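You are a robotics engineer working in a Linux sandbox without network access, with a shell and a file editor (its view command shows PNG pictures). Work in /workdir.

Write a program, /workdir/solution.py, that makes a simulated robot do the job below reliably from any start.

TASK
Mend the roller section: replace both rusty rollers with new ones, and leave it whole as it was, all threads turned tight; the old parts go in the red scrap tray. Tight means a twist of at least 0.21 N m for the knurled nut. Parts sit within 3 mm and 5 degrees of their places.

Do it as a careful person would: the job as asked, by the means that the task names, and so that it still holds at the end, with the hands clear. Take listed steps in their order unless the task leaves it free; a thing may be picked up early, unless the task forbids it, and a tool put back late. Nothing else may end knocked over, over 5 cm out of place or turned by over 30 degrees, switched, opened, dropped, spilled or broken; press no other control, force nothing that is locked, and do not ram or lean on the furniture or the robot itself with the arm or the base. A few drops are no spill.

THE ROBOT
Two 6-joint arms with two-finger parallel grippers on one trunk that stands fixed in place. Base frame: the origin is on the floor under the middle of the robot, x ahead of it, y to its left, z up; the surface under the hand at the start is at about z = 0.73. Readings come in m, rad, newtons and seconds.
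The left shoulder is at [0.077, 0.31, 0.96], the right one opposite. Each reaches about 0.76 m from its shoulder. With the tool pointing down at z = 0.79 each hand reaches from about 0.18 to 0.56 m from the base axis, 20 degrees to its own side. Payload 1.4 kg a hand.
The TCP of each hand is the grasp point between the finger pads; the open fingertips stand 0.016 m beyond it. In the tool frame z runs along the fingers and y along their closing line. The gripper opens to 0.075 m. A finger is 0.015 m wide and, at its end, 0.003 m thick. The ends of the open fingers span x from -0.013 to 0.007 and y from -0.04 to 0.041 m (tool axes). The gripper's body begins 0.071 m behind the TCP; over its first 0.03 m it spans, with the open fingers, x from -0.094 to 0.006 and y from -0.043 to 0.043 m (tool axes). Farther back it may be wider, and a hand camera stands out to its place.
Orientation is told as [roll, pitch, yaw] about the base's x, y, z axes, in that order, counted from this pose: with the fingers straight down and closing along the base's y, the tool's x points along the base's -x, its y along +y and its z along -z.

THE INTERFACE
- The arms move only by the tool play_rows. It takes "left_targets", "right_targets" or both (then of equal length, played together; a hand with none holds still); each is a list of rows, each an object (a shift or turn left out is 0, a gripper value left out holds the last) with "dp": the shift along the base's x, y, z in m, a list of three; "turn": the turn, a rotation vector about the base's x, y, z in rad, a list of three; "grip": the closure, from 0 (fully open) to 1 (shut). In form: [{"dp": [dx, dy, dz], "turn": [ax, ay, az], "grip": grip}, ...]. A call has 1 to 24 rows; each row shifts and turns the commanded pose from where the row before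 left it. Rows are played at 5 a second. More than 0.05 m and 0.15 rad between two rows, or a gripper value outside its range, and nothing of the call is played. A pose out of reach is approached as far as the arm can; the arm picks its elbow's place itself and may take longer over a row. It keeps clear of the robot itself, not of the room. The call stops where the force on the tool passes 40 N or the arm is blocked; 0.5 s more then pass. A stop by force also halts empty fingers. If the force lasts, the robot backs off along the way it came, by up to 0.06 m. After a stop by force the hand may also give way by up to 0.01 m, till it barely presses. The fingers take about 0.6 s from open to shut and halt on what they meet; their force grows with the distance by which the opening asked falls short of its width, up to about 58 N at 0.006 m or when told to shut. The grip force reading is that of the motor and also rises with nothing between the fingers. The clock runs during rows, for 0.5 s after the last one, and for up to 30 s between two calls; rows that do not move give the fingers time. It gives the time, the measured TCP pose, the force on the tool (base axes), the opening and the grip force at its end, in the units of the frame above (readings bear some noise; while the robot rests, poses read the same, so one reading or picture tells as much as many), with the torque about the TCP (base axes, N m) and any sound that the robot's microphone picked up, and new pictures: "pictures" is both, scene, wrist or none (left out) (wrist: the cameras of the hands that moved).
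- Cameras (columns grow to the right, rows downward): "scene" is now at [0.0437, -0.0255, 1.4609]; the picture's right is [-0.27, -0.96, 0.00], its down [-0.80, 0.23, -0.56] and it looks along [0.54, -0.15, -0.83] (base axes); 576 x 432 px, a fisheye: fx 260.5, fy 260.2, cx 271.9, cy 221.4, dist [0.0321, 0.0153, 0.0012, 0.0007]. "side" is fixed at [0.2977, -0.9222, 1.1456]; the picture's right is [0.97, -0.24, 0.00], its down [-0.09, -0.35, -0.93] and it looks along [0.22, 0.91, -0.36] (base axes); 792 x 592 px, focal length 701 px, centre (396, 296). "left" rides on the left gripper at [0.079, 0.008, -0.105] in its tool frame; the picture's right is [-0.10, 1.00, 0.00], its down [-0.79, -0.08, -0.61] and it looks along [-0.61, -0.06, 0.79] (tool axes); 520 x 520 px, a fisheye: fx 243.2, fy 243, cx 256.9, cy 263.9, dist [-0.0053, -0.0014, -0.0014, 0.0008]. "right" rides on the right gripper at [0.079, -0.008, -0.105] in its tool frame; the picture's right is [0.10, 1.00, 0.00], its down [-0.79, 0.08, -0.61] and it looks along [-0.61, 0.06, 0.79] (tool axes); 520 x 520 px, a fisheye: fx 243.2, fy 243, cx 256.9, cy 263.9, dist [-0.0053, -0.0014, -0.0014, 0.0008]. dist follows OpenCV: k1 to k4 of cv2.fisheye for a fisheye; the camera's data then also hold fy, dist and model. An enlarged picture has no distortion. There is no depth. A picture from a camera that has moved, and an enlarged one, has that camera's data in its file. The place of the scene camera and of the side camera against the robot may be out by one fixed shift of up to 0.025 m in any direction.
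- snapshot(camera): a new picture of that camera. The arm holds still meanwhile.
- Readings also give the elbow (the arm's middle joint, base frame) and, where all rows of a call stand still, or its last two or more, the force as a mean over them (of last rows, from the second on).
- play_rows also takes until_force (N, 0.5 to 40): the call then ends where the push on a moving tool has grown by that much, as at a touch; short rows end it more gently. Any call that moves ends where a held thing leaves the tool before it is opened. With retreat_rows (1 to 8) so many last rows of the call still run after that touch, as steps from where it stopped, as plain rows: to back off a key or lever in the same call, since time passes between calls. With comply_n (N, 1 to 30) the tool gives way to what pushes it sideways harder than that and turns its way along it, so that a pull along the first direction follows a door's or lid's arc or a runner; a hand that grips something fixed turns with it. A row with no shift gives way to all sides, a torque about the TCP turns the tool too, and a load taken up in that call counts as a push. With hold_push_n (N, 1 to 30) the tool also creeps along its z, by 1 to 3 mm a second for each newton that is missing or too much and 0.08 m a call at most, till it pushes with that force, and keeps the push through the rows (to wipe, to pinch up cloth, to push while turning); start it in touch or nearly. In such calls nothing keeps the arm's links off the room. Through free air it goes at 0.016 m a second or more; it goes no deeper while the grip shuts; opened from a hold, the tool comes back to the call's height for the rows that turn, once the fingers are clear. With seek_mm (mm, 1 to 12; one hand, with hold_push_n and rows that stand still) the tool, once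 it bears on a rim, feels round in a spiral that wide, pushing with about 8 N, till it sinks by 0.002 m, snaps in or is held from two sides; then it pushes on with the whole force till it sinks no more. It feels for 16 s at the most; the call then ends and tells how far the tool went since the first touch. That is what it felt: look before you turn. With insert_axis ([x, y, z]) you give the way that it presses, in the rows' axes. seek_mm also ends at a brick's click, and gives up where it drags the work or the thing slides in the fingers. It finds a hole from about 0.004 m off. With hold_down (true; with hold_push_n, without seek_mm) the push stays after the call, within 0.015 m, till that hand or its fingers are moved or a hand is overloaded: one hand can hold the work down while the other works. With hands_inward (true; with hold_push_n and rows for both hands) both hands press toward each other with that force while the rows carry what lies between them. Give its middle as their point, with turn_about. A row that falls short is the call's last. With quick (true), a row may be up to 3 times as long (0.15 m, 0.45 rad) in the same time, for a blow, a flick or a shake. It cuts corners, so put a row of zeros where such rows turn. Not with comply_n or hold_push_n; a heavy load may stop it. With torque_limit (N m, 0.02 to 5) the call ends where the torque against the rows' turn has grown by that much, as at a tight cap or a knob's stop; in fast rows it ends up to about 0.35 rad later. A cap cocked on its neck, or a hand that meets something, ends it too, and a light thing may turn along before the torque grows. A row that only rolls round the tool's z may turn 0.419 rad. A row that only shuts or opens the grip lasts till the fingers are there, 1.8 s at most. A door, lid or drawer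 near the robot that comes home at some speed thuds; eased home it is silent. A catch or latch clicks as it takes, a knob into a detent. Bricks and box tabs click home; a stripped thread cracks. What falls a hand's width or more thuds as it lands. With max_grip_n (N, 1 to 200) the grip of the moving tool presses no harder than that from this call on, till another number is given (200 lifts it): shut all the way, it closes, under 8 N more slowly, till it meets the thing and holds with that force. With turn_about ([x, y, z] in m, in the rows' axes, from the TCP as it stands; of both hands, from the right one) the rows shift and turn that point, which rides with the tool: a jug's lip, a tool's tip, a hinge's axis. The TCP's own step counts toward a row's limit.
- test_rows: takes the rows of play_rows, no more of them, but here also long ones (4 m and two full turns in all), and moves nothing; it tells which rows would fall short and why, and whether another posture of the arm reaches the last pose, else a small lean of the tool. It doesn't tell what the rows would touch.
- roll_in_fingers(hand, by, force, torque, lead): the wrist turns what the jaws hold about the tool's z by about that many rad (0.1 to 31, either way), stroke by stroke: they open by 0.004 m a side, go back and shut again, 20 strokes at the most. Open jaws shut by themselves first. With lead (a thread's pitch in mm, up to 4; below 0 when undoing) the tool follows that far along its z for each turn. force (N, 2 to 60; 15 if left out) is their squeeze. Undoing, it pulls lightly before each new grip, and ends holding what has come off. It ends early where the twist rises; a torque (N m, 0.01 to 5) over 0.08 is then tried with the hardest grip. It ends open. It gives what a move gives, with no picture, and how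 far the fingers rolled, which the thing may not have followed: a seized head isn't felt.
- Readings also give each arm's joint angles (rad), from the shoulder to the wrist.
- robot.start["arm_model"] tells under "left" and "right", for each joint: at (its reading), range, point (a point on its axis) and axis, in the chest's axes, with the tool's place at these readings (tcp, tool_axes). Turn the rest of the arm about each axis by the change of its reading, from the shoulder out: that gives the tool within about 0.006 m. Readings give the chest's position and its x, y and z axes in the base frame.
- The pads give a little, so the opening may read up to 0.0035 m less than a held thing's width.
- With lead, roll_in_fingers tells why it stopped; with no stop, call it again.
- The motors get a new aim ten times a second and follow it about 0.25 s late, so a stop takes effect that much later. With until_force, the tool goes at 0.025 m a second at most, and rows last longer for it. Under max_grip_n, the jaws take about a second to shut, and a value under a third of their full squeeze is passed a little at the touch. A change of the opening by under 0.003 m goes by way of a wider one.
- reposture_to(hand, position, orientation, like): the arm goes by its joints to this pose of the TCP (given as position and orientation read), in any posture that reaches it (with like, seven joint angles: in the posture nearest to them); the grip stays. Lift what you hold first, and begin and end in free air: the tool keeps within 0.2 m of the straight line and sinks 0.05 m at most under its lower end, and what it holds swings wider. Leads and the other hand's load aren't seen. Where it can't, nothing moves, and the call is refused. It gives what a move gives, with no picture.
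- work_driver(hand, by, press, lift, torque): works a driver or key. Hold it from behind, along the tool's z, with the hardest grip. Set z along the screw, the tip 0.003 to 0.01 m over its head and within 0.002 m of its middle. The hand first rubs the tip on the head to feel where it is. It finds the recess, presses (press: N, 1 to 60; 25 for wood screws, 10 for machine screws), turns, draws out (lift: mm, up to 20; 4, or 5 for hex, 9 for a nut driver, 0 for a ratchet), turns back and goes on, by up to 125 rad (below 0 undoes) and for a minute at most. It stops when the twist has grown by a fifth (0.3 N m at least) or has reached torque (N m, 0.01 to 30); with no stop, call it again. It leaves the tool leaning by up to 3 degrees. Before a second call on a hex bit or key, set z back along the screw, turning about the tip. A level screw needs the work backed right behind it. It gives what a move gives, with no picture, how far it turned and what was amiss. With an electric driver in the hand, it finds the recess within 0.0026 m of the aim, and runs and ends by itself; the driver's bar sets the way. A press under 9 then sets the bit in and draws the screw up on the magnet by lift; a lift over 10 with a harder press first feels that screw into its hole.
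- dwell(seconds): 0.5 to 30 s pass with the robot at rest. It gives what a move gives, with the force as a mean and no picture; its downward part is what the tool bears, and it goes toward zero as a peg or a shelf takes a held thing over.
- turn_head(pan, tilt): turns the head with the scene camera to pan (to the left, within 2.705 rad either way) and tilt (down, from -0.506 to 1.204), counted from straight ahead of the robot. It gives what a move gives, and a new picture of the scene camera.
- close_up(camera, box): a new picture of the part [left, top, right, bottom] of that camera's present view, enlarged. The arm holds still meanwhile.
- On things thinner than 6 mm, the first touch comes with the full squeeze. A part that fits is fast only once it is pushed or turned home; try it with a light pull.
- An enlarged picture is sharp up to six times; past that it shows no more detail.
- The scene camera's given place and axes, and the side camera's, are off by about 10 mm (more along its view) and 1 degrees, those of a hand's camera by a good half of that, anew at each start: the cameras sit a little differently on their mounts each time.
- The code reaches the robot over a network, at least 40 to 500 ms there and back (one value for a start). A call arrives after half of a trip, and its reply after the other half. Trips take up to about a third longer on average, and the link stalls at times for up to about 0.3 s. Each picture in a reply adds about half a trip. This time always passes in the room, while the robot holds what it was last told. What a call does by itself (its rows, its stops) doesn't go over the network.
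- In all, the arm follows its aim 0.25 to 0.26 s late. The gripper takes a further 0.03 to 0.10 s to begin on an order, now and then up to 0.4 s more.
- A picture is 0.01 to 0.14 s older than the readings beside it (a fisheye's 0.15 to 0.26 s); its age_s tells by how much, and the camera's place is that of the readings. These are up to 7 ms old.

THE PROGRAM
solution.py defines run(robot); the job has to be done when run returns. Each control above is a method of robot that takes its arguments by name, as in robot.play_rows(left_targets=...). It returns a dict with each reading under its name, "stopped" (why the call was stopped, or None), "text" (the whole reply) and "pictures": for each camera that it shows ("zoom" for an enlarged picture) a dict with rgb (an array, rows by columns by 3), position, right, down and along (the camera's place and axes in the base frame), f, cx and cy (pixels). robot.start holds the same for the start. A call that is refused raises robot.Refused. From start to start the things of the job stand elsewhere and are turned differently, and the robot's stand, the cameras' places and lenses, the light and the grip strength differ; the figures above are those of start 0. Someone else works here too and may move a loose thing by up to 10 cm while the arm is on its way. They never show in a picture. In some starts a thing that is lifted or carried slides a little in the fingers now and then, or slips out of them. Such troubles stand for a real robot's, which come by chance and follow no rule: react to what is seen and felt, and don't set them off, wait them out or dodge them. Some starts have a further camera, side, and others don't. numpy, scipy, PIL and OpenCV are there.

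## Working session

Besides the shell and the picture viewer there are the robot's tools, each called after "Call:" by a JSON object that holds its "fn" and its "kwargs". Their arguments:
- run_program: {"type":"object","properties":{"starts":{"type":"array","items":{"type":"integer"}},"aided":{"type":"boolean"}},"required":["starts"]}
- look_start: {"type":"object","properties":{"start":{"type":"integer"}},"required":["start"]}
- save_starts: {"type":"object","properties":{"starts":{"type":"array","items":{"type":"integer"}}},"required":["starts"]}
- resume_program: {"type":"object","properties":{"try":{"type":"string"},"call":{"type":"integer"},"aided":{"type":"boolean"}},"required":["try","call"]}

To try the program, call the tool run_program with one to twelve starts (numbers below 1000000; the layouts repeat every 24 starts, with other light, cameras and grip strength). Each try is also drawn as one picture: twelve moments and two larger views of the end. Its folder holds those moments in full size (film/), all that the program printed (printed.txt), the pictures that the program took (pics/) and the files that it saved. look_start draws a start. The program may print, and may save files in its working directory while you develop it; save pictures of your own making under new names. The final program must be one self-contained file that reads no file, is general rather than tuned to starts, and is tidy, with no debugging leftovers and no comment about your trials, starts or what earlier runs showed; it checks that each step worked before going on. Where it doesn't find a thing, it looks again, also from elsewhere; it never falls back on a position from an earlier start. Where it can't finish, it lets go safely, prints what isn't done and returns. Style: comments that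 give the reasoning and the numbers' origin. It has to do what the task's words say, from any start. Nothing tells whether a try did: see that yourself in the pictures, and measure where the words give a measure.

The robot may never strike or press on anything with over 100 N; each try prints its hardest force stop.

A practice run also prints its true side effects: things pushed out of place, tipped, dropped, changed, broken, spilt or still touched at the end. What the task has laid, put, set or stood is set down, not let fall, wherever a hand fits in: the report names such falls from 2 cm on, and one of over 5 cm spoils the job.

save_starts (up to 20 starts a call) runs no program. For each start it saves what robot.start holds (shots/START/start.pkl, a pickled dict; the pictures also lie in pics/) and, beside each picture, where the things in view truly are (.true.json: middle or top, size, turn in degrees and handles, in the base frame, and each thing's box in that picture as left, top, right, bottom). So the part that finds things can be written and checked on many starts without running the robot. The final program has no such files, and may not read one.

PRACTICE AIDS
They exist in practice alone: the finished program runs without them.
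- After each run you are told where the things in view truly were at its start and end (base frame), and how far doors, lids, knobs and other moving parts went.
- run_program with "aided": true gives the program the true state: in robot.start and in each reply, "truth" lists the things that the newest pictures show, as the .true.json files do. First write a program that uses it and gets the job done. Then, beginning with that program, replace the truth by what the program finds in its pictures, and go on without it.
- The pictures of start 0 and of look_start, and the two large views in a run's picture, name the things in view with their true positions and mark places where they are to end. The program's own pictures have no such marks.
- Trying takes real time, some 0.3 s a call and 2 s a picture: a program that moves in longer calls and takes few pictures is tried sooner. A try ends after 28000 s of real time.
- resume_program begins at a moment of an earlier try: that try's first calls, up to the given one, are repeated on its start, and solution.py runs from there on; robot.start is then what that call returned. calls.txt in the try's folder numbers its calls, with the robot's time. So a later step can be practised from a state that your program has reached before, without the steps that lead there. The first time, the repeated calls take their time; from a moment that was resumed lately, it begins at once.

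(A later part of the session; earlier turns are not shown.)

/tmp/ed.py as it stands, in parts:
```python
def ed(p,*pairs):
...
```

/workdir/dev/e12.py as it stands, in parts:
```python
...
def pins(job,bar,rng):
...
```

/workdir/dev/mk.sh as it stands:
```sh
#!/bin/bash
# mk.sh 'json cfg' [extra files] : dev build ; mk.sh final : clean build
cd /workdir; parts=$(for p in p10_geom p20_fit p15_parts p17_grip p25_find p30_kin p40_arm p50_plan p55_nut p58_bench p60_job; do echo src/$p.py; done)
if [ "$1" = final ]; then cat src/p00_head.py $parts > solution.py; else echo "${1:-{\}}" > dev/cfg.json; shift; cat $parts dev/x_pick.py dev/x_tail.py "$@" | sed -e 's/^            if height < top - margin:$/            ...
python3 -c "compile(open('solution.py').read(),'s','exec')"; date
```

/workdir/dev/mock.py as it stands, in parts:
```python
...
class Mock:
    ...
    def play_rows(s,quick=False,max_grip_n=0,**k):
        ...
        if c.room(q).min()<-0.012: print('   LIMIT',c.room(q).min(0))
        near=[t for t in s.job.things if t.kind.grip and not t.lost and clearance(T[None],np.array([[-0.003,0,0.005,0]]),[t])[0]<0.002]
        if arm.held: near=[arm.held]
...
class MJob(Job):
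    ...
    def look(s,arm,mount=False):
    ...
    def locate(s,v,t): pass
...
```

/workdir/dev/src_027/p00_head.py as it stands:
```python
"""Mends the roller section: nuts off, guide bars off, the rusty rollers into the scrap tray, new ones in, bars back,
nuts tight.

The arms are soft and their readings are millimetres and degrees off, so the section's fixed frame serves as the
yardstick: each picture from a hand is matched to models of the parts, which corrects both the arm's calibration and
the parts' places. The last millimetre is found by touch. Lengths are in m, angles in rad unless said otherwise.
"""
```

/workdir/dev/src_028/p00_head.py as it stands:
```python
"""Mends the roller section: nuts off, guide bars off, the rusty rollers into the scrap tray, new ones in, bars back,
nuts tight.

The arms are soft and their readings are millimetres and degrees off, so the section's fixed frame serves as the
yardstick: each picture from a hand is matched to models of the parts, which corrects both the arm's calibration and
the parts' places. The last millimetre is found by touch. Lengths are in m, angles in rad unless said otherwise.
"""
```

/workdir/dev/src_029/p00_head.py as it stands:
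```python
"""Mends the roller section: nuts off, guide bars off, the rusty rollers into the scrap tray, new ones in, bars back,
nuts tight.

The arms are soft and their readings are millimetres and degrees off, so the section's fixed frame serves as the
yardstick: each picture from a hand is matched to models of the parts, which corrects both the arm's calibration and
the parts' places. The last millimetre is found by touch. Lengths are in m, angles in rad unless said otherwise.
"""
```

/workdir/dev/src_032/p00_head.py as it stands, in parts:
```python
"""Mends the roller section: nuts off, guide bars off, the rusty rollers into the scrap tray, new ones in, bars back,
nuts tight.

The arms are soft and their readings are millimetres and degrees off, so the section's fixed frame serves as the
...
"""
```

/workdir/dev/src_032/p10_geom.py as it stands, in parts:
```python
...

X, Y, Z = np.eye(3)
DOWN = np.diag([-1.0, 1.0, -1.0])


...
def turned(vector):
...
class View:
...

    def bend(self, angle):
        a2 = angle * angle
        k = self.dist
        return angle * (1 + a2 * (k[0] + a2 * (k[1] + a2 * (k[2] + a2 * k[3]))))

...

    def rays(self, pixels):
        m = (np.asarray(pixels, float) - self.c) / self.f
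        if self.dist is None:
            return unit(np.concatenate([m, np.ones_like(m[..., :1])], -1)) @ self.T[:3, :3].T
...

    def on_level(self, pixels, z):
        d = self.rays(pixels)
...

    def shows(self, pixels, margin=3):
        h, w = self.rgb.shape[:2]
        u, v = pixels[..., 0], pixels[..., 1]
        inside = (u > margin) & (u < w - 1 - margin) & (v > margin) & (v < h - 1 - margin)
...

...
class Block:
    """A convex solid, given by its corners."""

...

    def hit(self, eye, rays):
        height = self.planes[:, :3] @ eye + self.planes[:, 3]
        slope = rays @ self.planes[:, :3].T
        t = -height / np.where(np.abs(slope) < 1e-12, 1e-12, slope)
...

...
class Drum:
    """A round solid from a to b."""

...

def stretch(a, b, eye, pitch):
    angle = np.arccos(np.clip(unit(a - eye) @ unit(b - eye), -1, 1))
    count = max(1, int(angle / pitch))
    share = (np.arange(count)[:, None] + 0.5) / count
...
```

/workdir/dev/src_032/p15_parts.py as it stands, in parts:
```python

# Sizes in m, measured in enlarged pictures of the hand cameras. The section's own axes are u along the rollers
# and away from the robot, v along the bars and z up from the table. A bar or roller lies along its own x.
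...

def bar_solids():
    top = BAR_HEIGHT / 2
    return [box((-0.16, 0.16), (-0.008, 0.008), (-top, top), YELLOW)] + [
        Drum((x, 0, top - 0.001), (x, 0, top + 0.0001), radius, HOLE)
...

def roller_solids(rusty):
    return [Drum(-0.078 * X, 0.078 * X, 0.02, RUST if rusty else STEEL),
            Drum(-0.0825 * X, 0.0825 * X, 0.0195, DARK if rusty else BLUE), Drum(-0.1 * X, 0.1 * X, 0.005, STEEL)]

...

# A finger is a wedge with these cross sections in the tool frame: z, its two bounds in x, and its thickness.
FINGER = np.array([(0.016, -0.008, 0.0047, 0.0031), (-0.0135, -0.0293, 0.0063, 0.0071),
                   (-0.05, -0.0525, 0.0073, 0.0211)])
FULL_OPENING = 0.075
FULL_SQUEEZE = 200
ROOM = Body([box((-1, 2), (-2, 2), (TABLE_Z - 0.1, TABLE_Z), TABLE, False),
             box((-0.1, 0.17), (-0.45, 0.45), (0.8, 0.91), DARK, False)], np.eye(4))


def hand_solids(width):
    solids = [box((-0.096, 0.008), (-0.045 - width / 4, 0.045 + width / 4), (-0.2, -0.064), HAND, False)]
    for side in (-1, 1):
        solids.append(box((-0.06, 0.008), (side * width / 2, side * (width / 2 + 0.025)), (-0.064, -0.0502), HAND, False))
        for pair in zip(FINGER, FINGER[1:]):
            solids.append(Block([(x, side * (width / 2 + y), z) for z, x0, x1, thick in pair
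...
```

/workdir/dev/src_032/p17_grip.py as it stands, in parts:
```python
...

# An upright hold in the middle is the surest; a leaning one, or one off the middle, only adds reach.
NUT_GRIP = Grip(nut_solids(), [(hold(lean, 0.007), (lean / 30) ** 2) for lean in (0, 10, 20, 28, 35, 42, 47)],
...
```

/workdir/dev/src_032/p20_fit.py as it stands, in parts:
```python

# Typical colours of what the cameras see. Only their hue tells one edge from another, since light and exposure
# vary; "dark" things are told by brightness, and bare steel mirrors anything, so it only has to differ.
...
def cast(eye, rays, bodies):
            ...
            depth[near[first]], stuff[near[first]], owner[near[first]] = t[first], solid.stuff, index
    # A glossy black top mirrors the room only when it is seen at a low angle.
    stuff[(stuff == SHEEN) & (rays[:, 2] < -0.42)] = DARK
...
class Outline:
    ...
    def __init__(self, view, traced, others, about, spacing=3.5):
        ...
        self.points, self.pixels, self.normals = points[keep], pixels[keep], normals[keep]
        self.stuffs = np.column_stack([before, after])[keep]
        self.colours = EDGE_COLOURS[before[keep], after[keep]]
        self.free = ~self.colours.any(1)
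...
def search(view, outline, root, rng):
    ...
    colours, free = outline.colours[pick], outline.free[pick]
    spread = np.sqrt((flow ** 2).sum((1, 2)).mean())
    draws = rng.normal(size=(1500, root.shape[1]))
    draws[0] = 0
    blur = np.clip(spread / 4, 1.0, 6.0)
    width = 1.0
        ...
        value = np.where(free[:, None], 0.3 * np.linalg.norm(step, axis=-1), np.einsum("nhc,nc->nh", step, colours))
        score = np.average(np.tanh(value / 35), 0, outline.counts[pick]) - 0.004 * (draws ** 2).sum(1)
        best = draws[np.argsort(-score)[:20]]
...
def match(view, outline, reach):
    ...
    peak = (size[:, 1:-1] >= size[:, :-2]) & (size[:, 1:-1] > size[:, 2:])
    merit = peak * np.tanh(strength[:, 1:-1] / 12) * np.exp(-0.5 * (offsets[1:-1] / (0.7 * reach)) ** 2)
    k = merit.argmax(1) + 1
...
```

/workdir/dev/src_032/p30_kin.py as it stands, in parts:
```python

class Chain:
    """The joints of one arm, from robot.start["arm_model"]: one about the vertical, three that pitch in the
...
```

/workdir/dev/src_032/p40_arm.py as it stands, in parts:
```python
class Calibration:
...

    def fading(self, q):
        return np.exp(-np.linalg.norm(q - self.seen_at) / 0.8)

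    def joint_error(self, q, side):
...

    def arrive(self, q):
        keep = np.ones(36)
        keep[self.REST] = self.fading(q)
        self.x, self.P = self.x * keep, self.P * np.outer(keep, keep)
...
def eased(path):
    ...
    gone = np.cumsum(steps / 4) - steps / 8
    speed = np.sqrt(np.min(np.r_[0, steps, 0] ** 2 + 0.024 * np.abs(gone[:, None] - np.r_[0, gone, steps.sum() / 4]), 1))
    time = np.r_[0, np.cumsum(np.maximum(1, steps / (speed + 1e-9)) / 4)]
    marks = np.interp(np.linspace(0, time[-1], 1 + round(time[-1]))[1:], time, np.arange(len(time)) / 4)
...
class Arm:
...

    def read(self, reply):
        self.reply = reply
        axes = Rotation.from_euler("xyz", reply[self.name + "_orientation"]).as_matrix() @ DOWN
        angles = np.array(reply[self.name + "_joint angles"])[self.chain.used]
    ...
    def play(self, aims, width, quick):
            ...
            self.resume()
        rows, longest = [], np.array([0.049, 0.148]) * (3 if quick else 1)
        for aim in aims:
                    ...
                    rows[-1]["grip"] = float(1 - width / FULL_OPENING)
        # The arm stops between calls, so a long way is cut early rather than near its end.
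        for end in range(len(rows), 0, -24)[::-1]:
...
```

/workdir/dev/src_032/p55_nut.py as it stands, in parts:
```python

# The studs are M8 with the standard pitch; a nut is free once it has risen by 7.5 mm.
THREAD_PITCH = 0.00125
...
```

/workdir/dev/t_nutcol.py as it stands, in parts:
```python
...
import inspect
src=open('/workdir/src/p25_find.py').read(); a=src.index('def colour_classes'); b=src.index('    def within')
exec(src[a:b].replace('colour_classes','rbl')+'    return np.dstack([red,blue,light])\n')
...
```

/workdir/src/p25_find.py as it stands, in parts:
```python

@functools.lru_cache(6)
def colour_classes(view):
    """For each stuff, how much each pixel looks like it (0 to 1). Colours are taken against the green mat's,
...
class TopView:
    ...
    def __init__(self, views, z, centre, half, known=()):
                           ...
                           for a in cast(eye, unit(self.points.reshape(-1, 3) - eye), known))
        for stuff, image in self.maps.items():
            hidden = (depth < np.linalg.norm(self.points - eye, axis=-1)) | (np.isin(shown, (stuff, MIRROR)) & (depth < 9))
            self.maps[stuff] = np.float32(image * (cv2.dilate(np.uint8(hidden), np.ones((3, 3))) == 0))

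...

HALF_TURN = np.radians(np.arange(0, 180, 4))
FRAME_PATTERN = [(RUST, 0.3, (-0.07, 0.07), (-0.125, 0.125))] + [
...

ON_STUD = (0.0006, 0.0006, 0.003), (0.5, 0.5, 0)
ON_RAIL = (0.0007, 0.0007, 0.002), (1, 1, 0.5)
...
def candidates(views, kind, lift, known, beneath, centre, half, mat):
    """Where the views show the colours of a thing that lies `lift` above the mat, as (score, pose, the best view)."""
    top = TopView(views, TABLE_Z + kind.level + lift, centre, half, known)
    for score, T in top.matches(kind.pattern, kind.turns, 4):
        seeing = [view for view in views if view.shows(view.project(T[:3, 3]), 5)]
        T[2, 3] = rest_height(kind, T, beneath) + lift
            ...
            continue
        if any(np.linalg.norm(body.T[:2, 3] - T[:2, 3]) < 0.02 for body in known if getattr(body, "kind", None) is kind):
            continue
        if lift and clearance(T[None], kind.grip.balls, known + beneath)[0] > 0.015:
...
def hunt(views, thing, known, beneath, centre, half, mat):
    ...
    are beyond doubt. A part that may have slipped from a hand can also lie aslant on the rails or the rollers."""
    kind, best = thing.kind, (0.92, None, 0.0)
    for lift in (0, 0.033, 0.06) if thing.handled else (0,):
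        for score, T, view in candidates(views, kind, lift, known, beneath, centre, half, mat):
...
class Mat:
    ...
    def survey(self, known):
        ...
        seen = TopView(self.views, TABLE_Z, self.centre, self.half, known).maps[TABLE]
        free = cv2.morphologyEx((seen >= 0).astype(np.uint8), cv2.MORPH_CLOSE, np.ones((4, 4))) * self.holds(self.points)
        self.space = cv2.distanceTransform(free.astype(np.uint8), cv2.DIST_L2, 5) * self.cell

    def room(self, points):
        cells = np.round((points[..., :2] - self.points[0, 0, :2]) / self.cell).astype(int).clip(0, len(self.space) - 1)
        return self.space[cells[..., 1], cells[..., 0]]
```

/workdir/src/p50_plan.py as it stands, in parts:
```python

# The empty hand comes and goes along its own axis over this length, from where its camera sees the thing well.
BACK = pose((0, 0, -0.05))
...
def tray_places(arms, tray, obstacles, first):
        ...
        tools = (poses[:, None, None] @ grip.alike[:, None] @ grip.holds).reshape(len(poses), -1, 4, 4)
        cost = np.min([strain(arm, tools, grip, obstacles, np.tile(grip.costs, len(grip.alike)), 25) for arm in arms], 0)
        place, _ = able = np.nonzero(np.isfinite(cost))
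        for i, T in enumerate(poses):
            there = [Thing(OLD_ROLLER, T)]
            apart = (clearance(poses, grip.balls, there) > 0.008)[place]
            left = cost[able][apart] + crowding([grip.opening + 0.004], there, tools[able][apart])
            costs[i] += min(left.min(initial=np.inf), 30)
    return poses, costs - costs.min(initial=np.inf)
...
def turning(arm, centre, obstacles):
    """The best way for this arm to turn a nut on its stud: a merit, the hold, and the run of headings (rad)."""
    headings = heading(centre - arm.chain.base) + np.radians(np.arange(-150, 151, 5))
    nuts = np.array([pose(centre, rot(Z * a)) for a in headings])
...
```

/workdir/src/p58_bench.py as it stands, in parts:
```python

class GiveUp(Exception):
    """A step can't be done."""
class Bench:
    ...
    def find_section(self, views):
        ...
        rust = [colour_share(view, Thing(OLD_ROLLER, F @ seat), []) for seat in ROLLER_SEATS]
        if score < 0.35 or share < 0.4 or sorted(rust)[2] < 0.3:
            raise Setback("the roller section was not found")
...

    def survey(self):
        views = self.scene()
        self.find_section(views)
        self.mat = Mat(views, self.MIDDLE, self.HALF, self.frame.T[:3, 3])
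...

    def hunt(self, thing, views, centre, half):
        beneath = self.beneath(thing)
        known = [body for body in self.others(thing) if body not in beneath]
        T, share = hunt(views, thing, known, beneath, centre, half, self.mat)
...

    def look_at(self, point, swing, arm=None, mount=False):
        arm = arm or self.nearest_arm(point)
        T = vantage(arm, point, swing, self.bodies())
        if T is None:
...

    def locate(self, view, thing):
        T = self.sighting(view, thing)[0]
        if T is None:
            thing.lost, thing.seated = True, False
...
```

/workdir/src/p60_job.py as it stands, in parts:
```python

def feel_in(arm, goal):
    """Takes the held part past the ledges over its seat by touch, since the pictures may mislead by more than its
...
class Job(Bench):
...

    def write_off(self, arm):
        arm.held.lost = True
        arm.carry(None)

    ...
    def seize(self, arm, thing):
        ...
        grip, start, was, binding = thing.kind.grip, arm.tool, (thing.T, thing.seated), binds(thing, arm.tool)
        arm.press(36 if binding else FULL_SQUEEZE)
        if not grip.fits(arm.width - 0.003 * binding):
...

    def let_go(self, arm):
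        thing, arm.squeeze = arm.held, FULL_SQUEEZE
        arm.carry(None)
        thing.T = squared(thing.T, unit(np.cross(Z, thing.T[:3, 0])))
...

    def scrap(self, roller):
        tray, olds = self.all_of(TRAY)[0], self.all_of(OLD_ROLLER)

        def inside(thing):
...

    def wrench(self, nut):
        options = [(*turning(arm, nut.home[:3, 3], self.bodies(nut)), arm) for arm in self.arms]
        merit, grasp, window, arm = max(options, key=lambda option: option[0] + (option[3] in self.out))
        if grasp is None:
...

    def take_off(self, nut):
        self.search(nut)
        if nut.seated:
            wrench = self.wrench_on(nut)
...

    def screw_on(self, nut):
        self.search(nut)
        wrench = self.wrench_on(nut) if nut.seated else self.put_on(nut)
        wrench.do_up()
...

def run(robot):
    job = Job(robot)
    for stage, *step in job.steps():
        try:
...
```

```bash
cd /workdir; cat > dev/lint.py <<'E'
import ast,sys,collections
src=open(sys.argv[1]).read(); t=ast.parse(src)
uses=collections.Counter()
for n in ast.walk(t):
    if isinstance(n,ast.Name) and isinstance(n.ctx,ast.Load): uses[n.id]+=1
    if isinstance(n,ast.Attribute) and isinstance(n.ctx,ast.Load): uses[n.attr]+=1
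for n in ast.walk(t):
    if isinstance(n,(ast.FunctionDef,ast.ClassDef)) and not uses[n.name] and not n.name.startswith('__') and n.name!='run': print('unused def',n.name,n.lineno)
    if isinstance(n,ast.Attribute) and isinstance(n.ctx,ast.Store) and not uses[n.attr]: print('unused attr',n.attr,n.lineno)
    if isinstance(n,ast.Name) and isinstance(n.ctx,ast.Store) and not uses[n.id] and n.id!='_': print('unused name',n.id,n.lineno)
    if isinstance(n,ast.FunctionDef):
        loads={m.id for m in ast.walk(n) if isinstance(m,ast.Name) and isinstance(m.ctx,ast.Load)}
        for m in ast.walk(n):
            if isinstance(m,ast.Name) and isinstance(m.ctx,ast.Store) and m.id not in loads and m.id!='_': print('unused local',m.id,m.lineno)
        for a in n.args.args:
            if a.arg not in loads and a.arg!='self': print('unused arg',a.arg,n.name)
nodoc=[n.name for n in ast.walk(t) if isinstance(n,ast.FunctionDef) and not ast.get_docstring(n) and n.end_lineno-n.lineno>5 and n.name!='__init__']
print('no doc:',nodoc)
print('long',[i+1 for i,l in enumerate(src.split('\n')) if len(l)>120], 'lines',src.count('\n'))
E
dev/mk.sh final; python3 dev/lint.py solution.py
```

```text
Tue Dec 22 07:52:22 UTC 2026
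unused def on_level 112
unused local merit 2172
unused attr stuffs 319
no doc: ['hand_solids', 'run', 'rays', 'shows', 'hit', 'hit', 'outline', 'read', 'survey', 'look_at', 'scrap', 'take_off', 'screw_on']
long [509, 579, 634, 770, 824, 994, 1316] lines 2280
```

```bash
cd /workdir; python3 - <<'E'
exec(open('/workdir/dev/ed.py').read())
ed('src/p10_geom.py',
'''X, Y, Z = np.eye(3)
DOWN = np.diag([-1.0, 1.0, -1.0])
''','''
# ---- Poses, lenses and solids ----

X, Y, Z = np.eye(3)
# The tool's axes when its orientation reads zero.
DOWN = np.diag([-1.0, 1.0, -1.0])
''',
('    def on_level(','    def shows('),'',
'''    def bend(self, angle):
''','''    def bend(self, angle):
        """OpenCV's fisheye model: the distance from the centre, in focal lengths, for an angle off the axis."""
''',
'''    def rays(self, pixels):
''','''    def rays(self, pixels):
        """The directions, in the base frame, in which these pixels look."""
''',
'''    def shows(self, pixels, margin=3):
''','''    def shows(self, pixels, margin=3):
        """Whether these pixels lie inside the picture."""
''',
'''    def hit(self, eye, rays):
        height =''','''    def hit(self, eye, rays):
        """How far each ray runs before it meets the solid; infinite if it misses."""
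        height =''',
'''    """A round solid from a to b."""''','''    """A round solid from a to b, with the same methods as a Block."""''',
'''    """A convex solid, given by its corners."""''','''    """A convex solid, given by its corners. Its edges are looked for in pictures only if it is `traced`."""''',
'''def stretch(a, b, eye, pitch):
''','''def stretch(a, b, eye, pitch):
    """Points and tangents on the straight edge from a to b, `pitch` radians apart as seen from the eye."""
''')
ed('src/p20_fit.py',
'''# Typical colours of what''','''# ---- Fitting models to the edges in a picture ----

# Typical colours of what''',
'''        self.stuffs = np.column_stack([before, after])[keep]
''','',
'''    # A glossy black top mirrors the room only when it is seen at a low angle.''','''    # A glossy black top mirrors the room only when it is seen at a low angle, under 25 degrees.''',
'''        score = np.average(np.tanh(value / 35)''','''        # A step of 35 grey levels is a clear edge; a stronger one must not outvote many weaker ones.
        score = np.average(np.tanh(value / 35)''',
'''    merit = peak * np.tanh(''','''    # Slopes of 12 grey levels a pixel stand well clear of the cameras' grain.
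    merit = peak * np.tanh(''',
'''    spread = np.sqrt((flow ** 2).sum((1, 2)).mean())
''','''    scatter = np.sqrt((flow ** 2).sum((1, 2)).mean())
''','np.clip(spread / 4, 1.0, 6.0)','np.clip(scatter / 4, 1.0, 6.0)')
ed('src/p15_parts.py',
'''# Sizes in m, measured''','''# ---- The things of the job ----

# Sizes in m, measured''',
'''def bar_solids():
''','''def bar_solids():
    """A bar has a hole for the stud in its middle and one for a pin near each end."""
''',
'''def roller_solids(rusty):
''','''def roller_solids(rusty):
    """A tube, its end caps and the axle."""
''')
ed('src/p17_grip.py',
'''# A finger is a wedge with these cross sections in the tool frame: z, its two bounds in x, and its thickness.
''','''# ---- The hand and its holds ----

# A finger is a wedge with these cross sections in the tool frame, as its own camera shows them: z, its two bounds
# in x, and its thickness.
''',
'''FULL_SQUEEZE = 200
''','''FULL_SQUEEZE = 200
# The table, and the robot's own trunk below its shoulders.
''',
'''def hand_solids(width):
''','''def hand_solids(width):
    """The hand at some opening as its camera sees it: the body, the carriages and the fingers."""
''',
'''        solids.append(box((-0.06, 0.008), (side * width / 2, side * (width / 2 + 0.025)), (-0.064, -0.0502), HAND, False))
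''','''        ys = side * width / 2, side * (width / 2 + 0.025)
        solids.append(box((-0.06, 0.008), ys, (-0.064, -0.0502), HAND, False))
''',
('# An upright hold in the middle',None),
'''# An upright hold in the middle is the surest; a leaning one, or one off the middle, only adds reach. The ledges'
# heights and plays follow from the sizes above: the stud's tip in a nut's or a bar's hole, a roller's caps between
# the rails, and its axle in the slots.
NUT_GRIP = Grip(nut_solids(),
                holds=[(hold(lean, 0.007), (lean / 30) ** 2) for lean in (0, 10, 20, 28, 35, 42, 47)],
                alike=[(turned(Z * a), 0) for a in np.radians(np.arange(0, 360, 15))],
                size=0.03, opening=0.052, weight=0.4, lift=0.016, slide=((0.003, 0, 0.002), (0, 3, 0)),
                balls=[(0, 0, 0, 0.016)],
                ledges=[(0.0045, 0, (0.0011, 0.0011, 1), 0)])
# A bar lies flat between the pads, so a hand that leans across it rolls it, and then it binds on its stud and pins.
BAR_GRIP = Grip(bar_solids(),
                holds=[(hold(pitch, reach - abs(pitch) / 8000, offset, yaw),
                        (pitch / 30) ** 2 + (offset / 0.028) ** 2 + (0.005 - reach) / 0.004)
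                       for pitch in (-28, -20, -12, 0, 12, 24, 32, 38, 44, 50) for reach in (0.002, 0.005)
                       for offset in (-0.07, 0, 0.07) for yaw in (0, 180)],
                alike=[(turned(X * np.radians(roll)), 1.2 * abs(roll)) for roll in np.r_[-3.75:4:2.5, -25:26:2.5]],
                size=0.016, opening=0.036, weight=2.5, lift=0.042, slide=((0.006, 0, 0.003), (1, 4, 0)),
                balls=[(x, 0, 0, 0.01) for x in np.linspace(-0.15, 0.15, 21)],
                ledges=[(STUD_TOP - RAIL_TOP, 0, (0.0014, 0.0014, 1), 5)])
# The gaps between the rollers are 30 mm wide, so the fingers open by only 6 mm a side.
ROLLER_GRIP = Grip(roller_solids(False),
                   holds=[(hold(pitch, reach, offset),
                           (pitch / 35) ** 2 + (offset / 0.04) ** 2 + (0.011 - reach) / 0.008)
                          for pitch in (-25, -12, 0, 15, 30, 40, 48) for reach in (0.0065, 0.011)
                          for offset in np.linspace(-0.066, 0.066, 7)],
                   alike=[(turned(X * a) @ turned(Z * b), 0)
                          for a in np.radians(np.arange(-36, 37, 12)) for b in (0, np.pi)],
                   size=0.04, opening=0.052, weight=3.6, lift=0.045, slide=((0.008, 0, 0.004), (0, 5, 0)),
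                   balls=[(x, 0, 0, 0.02) for x in np.linspace(-0.066, 0.066, 9)]
                   + [(x, 0, 0, 0.006) for x in (-0.094, 0.094)],
                   ledges=[(0.025, 0.084, (0.0023, 0.01, 1), 0), (0.011, RAIL_U, (1, 0.003, 0.03), 0)])
''')
ed('src/p25_find.py',
'''@functools.lru_cache(6)
''','''# ---- Finding things ----

@functools.lru_cache(6)
''',
'''            hidden = (depth < np.linalg.norm(self.points - eye, axis=-1)) | (np.isin(shown, (stuff, MIRROR)) & (depth < 9))
''','''            hidden = behind | (np.isin(shown, (stuff, MIRROR)) & np.isfinite(depth))
''',
'''        for stuff, image in self.maps.items():
            hidden''','''        behind = depth < np.linalg.norm(self.points - eye, axis=-1)
        for stuff, image in self.maps.items():
            hidden''',
'''        if any(np.linalg.norm(body.T[:2, 3] - T[:2, 3]) < 0.02 for body in known if getattr(body, "kind", None) is kind):
''','''        if any(np.linalg.norm(twin.T[:2, 3] - T[:2, 3]) < 0.02 for twin in twins):
''',
'''    top = TopView(views, TABLE_Z + kind.level + lift, centre, half, known)
''','''    top = TopView(views, TABLE_Z + kind.level + lift, centre, half, known)
    twins = [body for body in known if getattr(body, "kind", None) is kind]
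''',
'''        free = cv2.morphologyEx((seen >= 0).astype(np.uint8), cv2.MORPH_CLOSE, np.ones((4, 4))) * self.holds(self.points)
''','''        free = cv2.morphologyEx(np.uint8(seen >= 0), cv2.MORPH_CLOSE, np.ones((4, 4))) * self.holds(self.points)
''',
'''HALF_TURN = np.radians''','''# From above, the section is two yellow strips with some rust between them, and the leaflet a notch in the mat.
HALF_TURN = np.radians''',
'''ON_STUD = (0.0006''','''# How far (m, degrees) a part may be from its believed pose: a nut on its stud and a bar on its rail have only their
# play, while a part that lies on others may slope.
ON_STUD = (0.0006''',
'''    kind, best = thing.kind, (0.92, None, 0.0)
''','''    # The colours' score and the edges' share each run up to 1; the lifts are the heights of a rail and of a bar.
    kind, best = thing.kind, (0.92, None, 0.0)
''',
'''    def room(self, points):
''','''    def room(self, points):
        """How far these points are from the mat's edge and from unknown things on it."""
''')
ed('src/p30_kin.py','''class Chain:''','''# ---- The arms ----

class Chain:''')
ed('src/p40_arm.py',
'''    speed = np.sqrt(np.min(np.r_[0, steps, 0] ** 2 + 0.024 * np.abs(gone[:, None] - np.r_[0, gone, steps.sum() / 4]), 1))
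''','''    gaps = np.abs(gone[:, None] - np.r_[0, gone, steps.sum() / 4])
    speed = np.sqrt(np.min(np.r_[0, steps, 0] ** 2 + 2 * 0.012 * gaps, 1))
''',
'''    def read(self, reply):
''','''    def read(self, reply):
        """Takes in the readings of a reply."""
''',
'''    def fading(self, q):
''','''    def fading(self, q):
        """How much of the rest still holds at a posture."""
''',
'''    def arrive(self, q):
        keep''','''    def arrive(self, q):
        """Moves the filter on to a new posture, where the rest is partly forgotten."""
        keep''',
'''        # The arm stops between calls, so a long way is cut early rather than near its end.''','''        # A call takes 24 rows. The arm stops between calls, so a long way is cut early rather than near its end.''',
'''        rows, longest = [], np.array([0.049, 0.148])''','''        # A row may be 0.05 m and 0.15 rad long, a quick one three times that.
        rows, longest = [], np.array([0.049, 0.148])''')
ed('src/p50_plan.py',
'''# The empty hand comes''','''# ---- Choosing holds, places and ways ----
# Costs are pure numbers that are added up. Each is scaled so that 1 is a mild drawback, such as a lean of 30 degrees
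# or a joint 10 degrees from its end, and infinity is a collision or a pose out of reach.

# The empty hand comes''',
'''        cost = np.min([strain(arm, tools, grip, obstacles, np.tile(grip.costs, len(grip.alike)), 25) for arm in arms], 0)
''','''        hold_costs = np.tile(grip.costs, len(grip.alike))
        cost = np.min([strain(arm, tools, grip, obstacles, hold_costs, 25) for arm in arms], 0)
''',
'''            apart = (clearance(poses, grip.balls, there) > 0.008)[place]
            left = cost[able][apart] + crowding([grip.opening + 0.004], there, tools[able][apart])
''','''            free = (clearance(poses, grip.balls, there) > 0.008)[place]
            left = cost[able][free] + crowding([grip.opening + 0.004], there, tools[able][free])
''',
'''    """The best way for this arm to turn a nut on its stud: a merit, the hold, and the run of headings (rad)."""
''','''    """The best way for this arm to turn a nut on its stud: a merit, the hold, and the run of headings (rad). A run
    must span 40 degrees, and one of over half a turn is no better than that."""
''')
ed('src/p55_nut.py','''# The studs are M8''','''# ---- Turning a nut ----

# The studs are M8''')
ed('src/p58_bench.py','''class GiveUp(''','''# ---- Keeping track of the table ----

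class GiveUp(''',
'''    def survey(self):
''','''    def survey(self):
        """Finds the section, the mat and the loose things from the head."""
''',
'''    def look_at(self, point, swing, arm=None, mount=False):
''','''    def look_at(self, point, swing, arm=None, mount=False):
        """Takes a hand to where its camera sees a point, and looks."""
''',
'''    def locate(self, view, thing):
''','''    def locate(self, view, thing):
        """Corrects a thing's pose by a view that has to show it."""
''',
'''    def hunt(self, thing, views, centre, half):
''','''    def hunt(self, thing, views, centre, half):
        """The pose in which these views show a thing in a square of the table, or None, and its share of edges."""
''',
'''        if score < 0.35 or share < 0.4''','''        # The rusty rollers are the two reddest; the check is on the less red of them.
        if score < 0.35 or share < 0.4''')
ed('src/p60_job.py','''def feel_in(''','''# ---- The repair ----

def feel_in(''',
'''    def scrap(self, roller):
''','''    def scrap(self, roller):
        """Lays an old roller in the tray, after a close look at where that is."""
''',
'''    def take_off(self, nut):
''','''    def take_off(self, nut):
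        """Unscrews a nut and lays it on the mat."""
''',
'''    def screw_on(self, nut):
''','''    def screw_on(self, nut):
        """Screws a nut tight, and looks whether it is down on its bar, since a crossed thread also feels tight."""
''',
'''    def write_off(self, arm):
''','''    def write_off(self, arm):
        """The hand no longer carries its load, which has to be looked for."""
''',
'''    def let_go(self, arm):
''','''    def let_go(self, arm):
        """Opens the fingers from a thing that has been set down, and draws them back."""
''',
'''    def wrench(self, nut):
''','''    def wrench(self, nut):
        """The arm, hold and headings that suit a nut's stud best."""
''',
'merit, grasp, window, arm = max(','_, grasp, window, arm = max(',
'''        arm.press(36 if binding''','''        # A hard squeeze would force the hand's lean on a bar that can't follow it, and a light one lets it slip.
        arm.press(36 if binding''',
'''def run(robot):
''','''def run(robot):
    """Does the steps in turn; if one can't be done, sets down what is held and tells what is left."""
''')
E
cat >> dev/dw.py <<'E'
def _on_level(self, pixels, z):
    d = self.rays(pixels); return self.T[:3, 3] + d * ((z - self.T[2, 3]) / d[..., 2:])
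View.on_level=_on_level
E
dev/mk.sh final; python3 dev/lint.py solution.py; head -20 solution.py; (time python3 dev/mock.py 10 4) 2>&1 | cut -c1-420
```

```text
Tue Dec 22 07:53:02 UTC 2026
unused local merit 2184
no doc: ['hand_solids', 'run', 'hit', 'outline', 'read', 'survey', 'look_at', 'scrap', 'take_off', 'screw_on']
long [521, 591, 646, 782, 836, 1006, 1328] lines 2292
"""Mends the roller section: nuts off, guide bars off, the rusty rollers into the scrap tray, new ones in, bars back,
nuts tight.

The arms are soft and their readings are millimetres and degrees off, so the section's fixed frame serves as the
yardstick: each picture from a hand is matched to models of the parts, which corrects both the arm's calibration and
the parts' places. The last millimetre is found by touch. Lengths are in m, angles in rad unless said otherwise.
"""
import contextlib
import functools
import itertools

import cv2
import numpy as np
from scipy.spatial import ConvexHull
from scipy.spatial.transform import Rotation


# ---- Poses, lenses and solids ----

X, Y, Z = np.eye(3)
10 robot 956s calls 319 pics 58 cpu 38s  turn[l lean0 win240] turn[l lean10 win230] bar[l off3 p0 t0](-208,-110,-90) bar[l off6 p-12 t0](24,456,-15) rus[l off15 p30 t12]{-0,27,-9} rus[l off41 p0 t0]{-13,-39,-0} new[l off19 p0 t0] new[l off-19 p0 t0] bar[l off6 p-12 t0] bar[l off3 p0 t0] turn[l lean10 win230] turn[l lean0 win240]
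   HAND TOUCH -8.4 taking the bars off
   GIVEUP taking the bars off the fingers did not close on the bar
4 robot 549s calls 144 pics 19 cpu 44s  turn[r lean10 win230] turn[r lean35 win80] bar[r off-3 p0 t0](-152,-21,90) bar[r off-16 p44 t-12]

real	1m23.179s
user	1m48.420s
sys	0m14.043sTraceback (most recent call last):
  File "<stdin>", line 61, in <module>
  File "<string>", line 7, in ed
AssertionError: ('/workdir/src/p17_grip.py', 0, '# A finger is a wedge with these cross sections in the tool ')
```

```bash
cd /workdir; head -12 src/p17_grip.py | cat -A | cut -c1-140 | head -8; tail -8 src/p15_parts.py | cut -c1-140
```

```text
$
$
def hold(pitch, reach, offset=0.0, yaw=0.0):$
    """The tool in a thing's axes. The fingertips pass the thing's x axis by `reach` at `offset` from its middle,$
    and the tool leans along that axis by `pitch` (degrees)."""$
    # The pad's middle lies 3 mm beside the tool's axis.$
    return pose(offset * X, tool_axes(*np.radians([yaw, pitch]))) @ pose((0.003, 0, reach - FINGER[0, 0]))$
$
    balls = []
    for z in (0.0145, 0.009, 0.002, -0.006, -0.015, -0.026, -0.038, -0.05, -0.062):
        x0, x1, r = -0.0085 + 0.99 * (z - 0.016), 0.005 - 0.03 * (z - 0.016), 0.00155 - 0.135 * (z - 0.016)
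        balls += [(x, side * (width / 2 + r), z, r) for side in (-1, 1) for x in np.linspace(x0 + r, x1 - r, 4)]
    balls += [(x, y, -0.086, 0.017) for x in np.linspace(-0.079, -0.009, 3) for y in np.linspace(-0.036, 0.036, 3)]
    balls += [(-0.044, 0, z, 0.045) for z in (-0.12, -0.17, -0.23)]
    balls += [(0.083, 0, -0.111, 0.021), (0.055, 0, -0.118, 0.012), (0.025, 0, -0.122, 0.012)]
    return np.array(balls)
```

```bash
cd /workdir; python3 - <<'E'
exec(open('/workdir/dev/ed.py').read())
ed('src/p15_parts.py',
'''# A finger is a wedge with these cross sections in the tool frame: z, its two bounds in x, and its thickness.
''','''# ---- The hand and its holds ----

# A finger is a wedge with these cross sections in the tool frame, as its own camera shows them: z, its two bounds
# in x, and its thickness.
''',
'''FULL_SQUEEZE = 200
''','''FULL_SQUEEZE = 200
# The table, and the robot's own trunk below its shoulders.
''',
'''def hand_solids(width):
''','''def hand_solids(width):
    """The hand at some opening as its camera sees it: the body, the carriages and the fingers."""
''',
'''        solids.append(box((-0.06, 0.008), (side * width / 2, side * (width / 2 + 0.025)), (-0.064, -0.0502), HAND, False))
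''','''        ys = side * width / 2, side * (width / 2 + 0.025)
        solids.append(box((-0.06, 0.008), ys, (-0.064, -0.0502), HAND, False))
''')
ed('src/p17_grip.py',
('# An upright hold in the middle',None),
'''# An upright hold in the middle is the surest; a leaning one, or one off the middle, only adds reach. The ledges'
# heights and plays follow from the sizes above: the stud's tip in a nut's or a bar's hole, a roller's caps between
# the rails, and its axle in the slots.
NUT_GRIP = Grip(nut_solids(),
                holds=[(hold(lean, 0.007), (lean / 30) ** 2) for lean in (0, 10, 20, 28, 35, 42, 47)],
                alike=[(turned(Z * a), 0) for a in np.radians(np.arange(0, 360, 15))],
                size=0.03, opening=0.052, weight=0.4, lift=0.016, slide=((0.003, 0, 0.002), (0, 3, 0)),
                balls=[(0, 0, 0, 0.016)],
                ledges=[(0.0045, 0, (0.0011, 0.0011, 1), 0)])
# A bar lies flat between the pads, so a hand that leans across it rolls it, and then it binds on its stud and pins.
BAR_GRIP = Grip(bar_solids(),
                holds=[(hold(pitch, reach - abs(pitch) / 8000, offset, yaw),
                        (pitch / 30) ** 2 + (offset / 0.028) ** 2 + (0.005 - reach) / 0.004)
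                       for pitch in (-28, -20, -12, 0, 12, 24, 32, 38, 44, 50) for reach in (0.002, 0.005)
                       for offset in (-0.07, 0, 0.07) for yaw in (0, 180)],
                alike=[(turned(X * np.radians(roll)), 1.2 * abs(roll)) for roll in np.r_[-3.75:4:2.5, -25:26:2.5]],
                size=0.016, opening=0.036, weight=2.5, lift=0.042, slide=((0.006, 0, 0.003), (1, 4, 0)),
                balls=[(x, 0, 0, 0.01) for x in np.linspace(-0.15, 0.15, 21)],
                ledges=[(STUD_TOP - RAIL_TOP, 0, (0.0014, 0.0014, 1), 5)])
# The gaps between the rollers are 30 mm wide, so the fingers open by only 6 mm a side.
ROLLER_GRIP = Grip(roller_solids(False),
                   holds=[(hold(pitch, reach, offset),
                           (pitch / 35) ** 2 + (offset / 0.04) ** 2 + (0.011 - reach) / 0.008)
                          for pitch in (-25, -12, 0, 15, 30, 40, 48) for reach in (0.0065, 0.011)
                          for offset in np.linspace(-0.066, 0.066, 7)],
                   alike=[(turned(X * a) @ turned(Z * b), 0)
                          for a in np.radians(np.arange(-36, 37, 12)) for b in (0, np.pi)],
                   size=0.04, opening=0.052, weight=3.6, lift=0.045, slide=((0.008, 0, 0.004), (0, 5, 0)),
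                   balls=[(x, 0, 0, 0.02) for x in np.linspace(-0.066, 0.066, 9)]
                   + [(x, 0, 0, 0.006) for x in (-0.094, 0.094)],
                   ledges=[(0.025, 0.084, (0.0023, 0.01, 1), 0), (0.011, RAIL_U, (1, 0.003, 0.03), 0)])
''')
ed('src/p25_find.py',
'''@functools.lru_cache(6)
''','''# ---- Finding things ----

@functools.lru_cache(6)
''',
'''            hidden = (depth < np.linalg.norm(self.points - eye, axis=-1)) | (np.isin(shown, (stuff, MIRROR)) & (depth < 9))
''','''            hidden = behind | (np.isin(shown, (stuff, MIRROR)) & np.isfinite(depth))
''',
'''        for stuff, image in self.maps.items():
            hidden''','''        behind = depth < np.linalg.norm(self.points - eye, axis=-1)
        for stuff, image in self.maps.items():
            hidden''',
'''        if any(np.linalg.norm(body.T[:2, 3] - T[:2, 3]) < 0.02 for body in known if getattr(body, "kind", None) is kind):
''','''        if any(np.linalg.norm(twin.T[:2, 3] - T[:2, 3]) < 0.02 for twin in twins):
''',
'''    top = TopView(views, TABLE_Z + kind.level + lift, centre, half, known)
''','''    top = TopView(views, TABLE_Z + kind.level + lift, centre, half, known)
    twins = [body for body in known if getattr(body, "kind", None) is kind]
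''',
'''        free = cv2.morphologyEx((seen >= 0).astype(np.uint8), cv2.MORPH_CLOSE, np.ones((4, 4))) * self.holds(self.points)
''','''        free = cv2.morphologyEx(np.uint8(seen >= 0), cv2.MORPH_CLOSE, np.ones((4, 4))) * self.holds(self.points)
''',
'''HALF_TURN = np.radians''','''# From above, the section is two yellow strips with some rust between them, and the leaflet a notch in the mat.
HALF_TURN = np.radians''',
'''ON_STUD = (0.0006''','''# How far (m, degrees) a part may be from its believed pose: a nut on its stud and a bar on its rail have only their
# play, while a part that lies on others may slope.
ON_STUD = (0.0006''',
'''    kind, best = thing.kind, (0.92, None, 0.0)
''','''    # The colours' score and the edges' share each run up to 1; the lifts are the heights of a rail and of a bar.
    kind, best = thing.kind, (0.92, None, 0.0)
''',
'''    def room(self, points):
''','''    def room(self, points):
        """How far these points are from the mat's edge and from unknown things on it."""
''')
ed('src/p30_kin.py','''class Chain:''','''# ---- The arms ----

class Chain:''')
ed('src/p40_arm.py',
'''    speed = np.sqrt(np.min(np.r_[0, steps, 0] ** 2 + 0.024 * np.abs(gone[:, None] - np.r_[0, gone, steps.sum() / 4]), 1))
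''','''    gaps = np.abs(gone[:, None] - np.r_[0, gone, steps.sum() / 4])
    speed = np.sqrt(np.min(np.r_[0, steps, 0] ** 2 + 2 * 0.012 * gaps, 1))
''',
'''    def read(self, reply):
''','''    def read(self, reply):
        """Takes in the readings of a reply."""
''',
'''    def fading(self, q):
''','''    def fading(self, q):
        """How much of the rest still holds at a posture."""
''',
'''    def arrive(self, q):
        keep''','''    def arrive(self, q):
        """Moves the filter on to a new posture, where the rest is partly forgotten."""
        keep''',
'''        # The arm stops between calls, so a long way is cut early rather than near its end.''','''        # A call takes 24 rows. The arm stops between calls, so a long way is cut early rather than near its end.''',
'''        rows, longest = [], np.array([0.049, 0.148])''','''        # A row may be 0.05 m and 0.15 rad long, a quick one three times that.
        rows, longest = [], np.array([0.049, 0.148])''')
ed('src/p50_plan.py',
'''# The empty hand comes''','''# ---- Choosing holds, places and ways ----
# Costs are pure numbers that are added up. Each is scaled so that 1 is a mild drawback, such as a lean of 30 degrees
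# or a joint 10 degrees from its end, and infinity is a collision or a pose out of reach.

# The empty hand comes''',
'''        cost = np.min([strain(arm, tools, grip, obstacles, np.tile(grip.costs, len(grip.alike)), 25) for arm in arms], 0)
''','''        hold_costs = np.tile(grip.costs, len(grip.alike))
        cost = np.min([strain(arm, tools, grip, obstacles, hold_costs, 25) for arm in arms], 0)
''',
'''            apart = (clearance(poses, grip.balls, there) > 0.008)[place]
            left = cost[able][apart] + crowding([grip.opening + 0.004], there, tools[able][apart])
''','''            free = (clearance(poses, grip.balls, there) > 0.008)[place]
            left = cost[able][free] + crowding([grip.opening + 0.004], there, tools[able][free])
''',
'''    """The best way for this arm to turn a nut on its stud: a merit, the hold, and the run of headings (rad)."""
''','''    """The best way for this arm to turn a nut on its stud: a merit, the hold, and the run of headings (rad). A run
    must span 40 degrees, and one of over half a turn is no better than that."""
''')
ed('src/p55_nut.py','''# The studs are M8''','''# ---- Turning a nut ----

# The studs are M8''')
ed('src/p58_bench.py','''class GiveUp(''','''# ---- Keeping track of the table ----

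class GiveUp(''',
'''    def survey(self):
''','''    def survey(self):
        """Finds the section, the mat and the loose things from the head."""
''',
'''    def look_at(self, point, swing, arm=None, mount=False):
''','''    def look_at(self, point, swing, arm=None, mount=False):
        """Takes a hand to where its camera sees a point, and looks."""
''',
'''    def locate(self, view, thing):
''','''    def locate(self, view, thing):
        """Corrects a thing's pose by a view that has to show it."""
''',
'''    def hunt(self, thing, views, centre, half):
''','''    def hunt(self, thing, views, centre, half):
        """The pose in which these views show a thing in a square of the table, or None, and its share of edges."""
''',
'''        if score < 0.35 or share < 0.4''','''        # The rusty rollers are the two that show the most rust, and even the lesser must clearly show it.
        if score < 0.35 or share < 0.4''')
ed('src/p60_job.py','''def feel_in(''','''# ---- The repair ----

def feel_in(''',
'''    def scrap(self, roller):
''','''    def scrap(self, roller):
        """Lays an old roller in the tray, after a close look at where that is."""
''',
'''    def take_off(self, nut):
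''','''    def take_off(self, nut):
        """Unscrews a nut and lays it on the mat."""
''',
'''    def screw_on(self, nut):
''','''    def screw_on(self, nut):
        """Screws a nut tight, and looks whether it is down on its bar, since a crossed thread also feels tight."""
''',
'''    def write_off(self, arm):
''','''    def write_off(self, arm):
        """The hand no longer carries its load, which has to be looked for."""
''',
'''    def let_go(self, arm):
''','''    def let_go(self, arm):
        """Opens the fingers from a thing that has been set down, and draws them back."""
''',
'''    def wrench(self, nut):
''','''    def wrench(self, nut):
        """The arm, hold and headings that suit a nut's stud best."""
''',
'merit, grasp, window, arm = max(','_, grasp, window, arm = max(',
'''        arm.press(36 if binding''','''        # A hard squeeze would force the hand's lean on a bar that can't follow it, and a light one lets it slip.
        arm.press(36 if binding''',
'''def run(robot):
''','''def run(robot):
    """Does the steps in turn; if one can't be done, sets down what is held and tells what is left."""
''')
E
sed -i 's/np.array(\[\[-0.003,0,0.005,0\]\]),\[t\])\[0\]<0.002/np.array([[-0.003,0,0.012,0]]),[t])[0]<0.004/' dev/mock.py
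dev/mk.sh final; python3 dev/lint.py solution.py;  (python3 dev/mock.py 10 & python3 dev/mock.py 4; wait) 2>&1 | cut -c1-420
```

```text
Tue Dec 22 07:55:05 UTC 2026
no doc: ['hit', 'outline']
long [] lines 2347
10 robot 956s calls 319 pics 58 cpu 81s  turn[l lean0 win240] turn[l lean10 win230] bar[l off3 p0 t0](-208,-110,-90) bar[l off6 p-12 t0](24,456,-15) rus[l off15 p30 t12]{-0,27,-9} rus[l off41 p0 t0]{-13,-39,-0} new[l off19 p0 t0] new[l off-19 p0 t0] bar[l off6 p-12 t0] bar[l off3 p0 t0] turn[l lean10 win230] turn[l lean0 win240]
4 robot 1314s calls 403 pics 58 cpu 106s  turn[r lean10 win230] turn[r lean35 win80] bar[r off-3 p0 t0](-152,-21,90) bar[r off-16 p44 t-12](-203,-21,90) rus[r off-4 p15 t0]{0,26,9} rus[r off-5 p15 t12]{0,-40,-0} new[r off26 p-15 t0] new[l off-26 p15 t0] bar[r off-16 p44 t0] bar[r off-3 p0 t-0] turn[r lean35 win80] turn[r lean10 win230]
```

```bash
cd /workdir; rm -rf dev/src_033; cp -r src dev/src_033; dev/mk.sh final; grep -nE "open\(|pickle|truth|json" solution.py; md5sum solution.py
```

```text
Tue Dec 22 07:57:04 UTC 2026
82e5bd3eec1ce0fa7d724b9c3d25df92  solution.py
```

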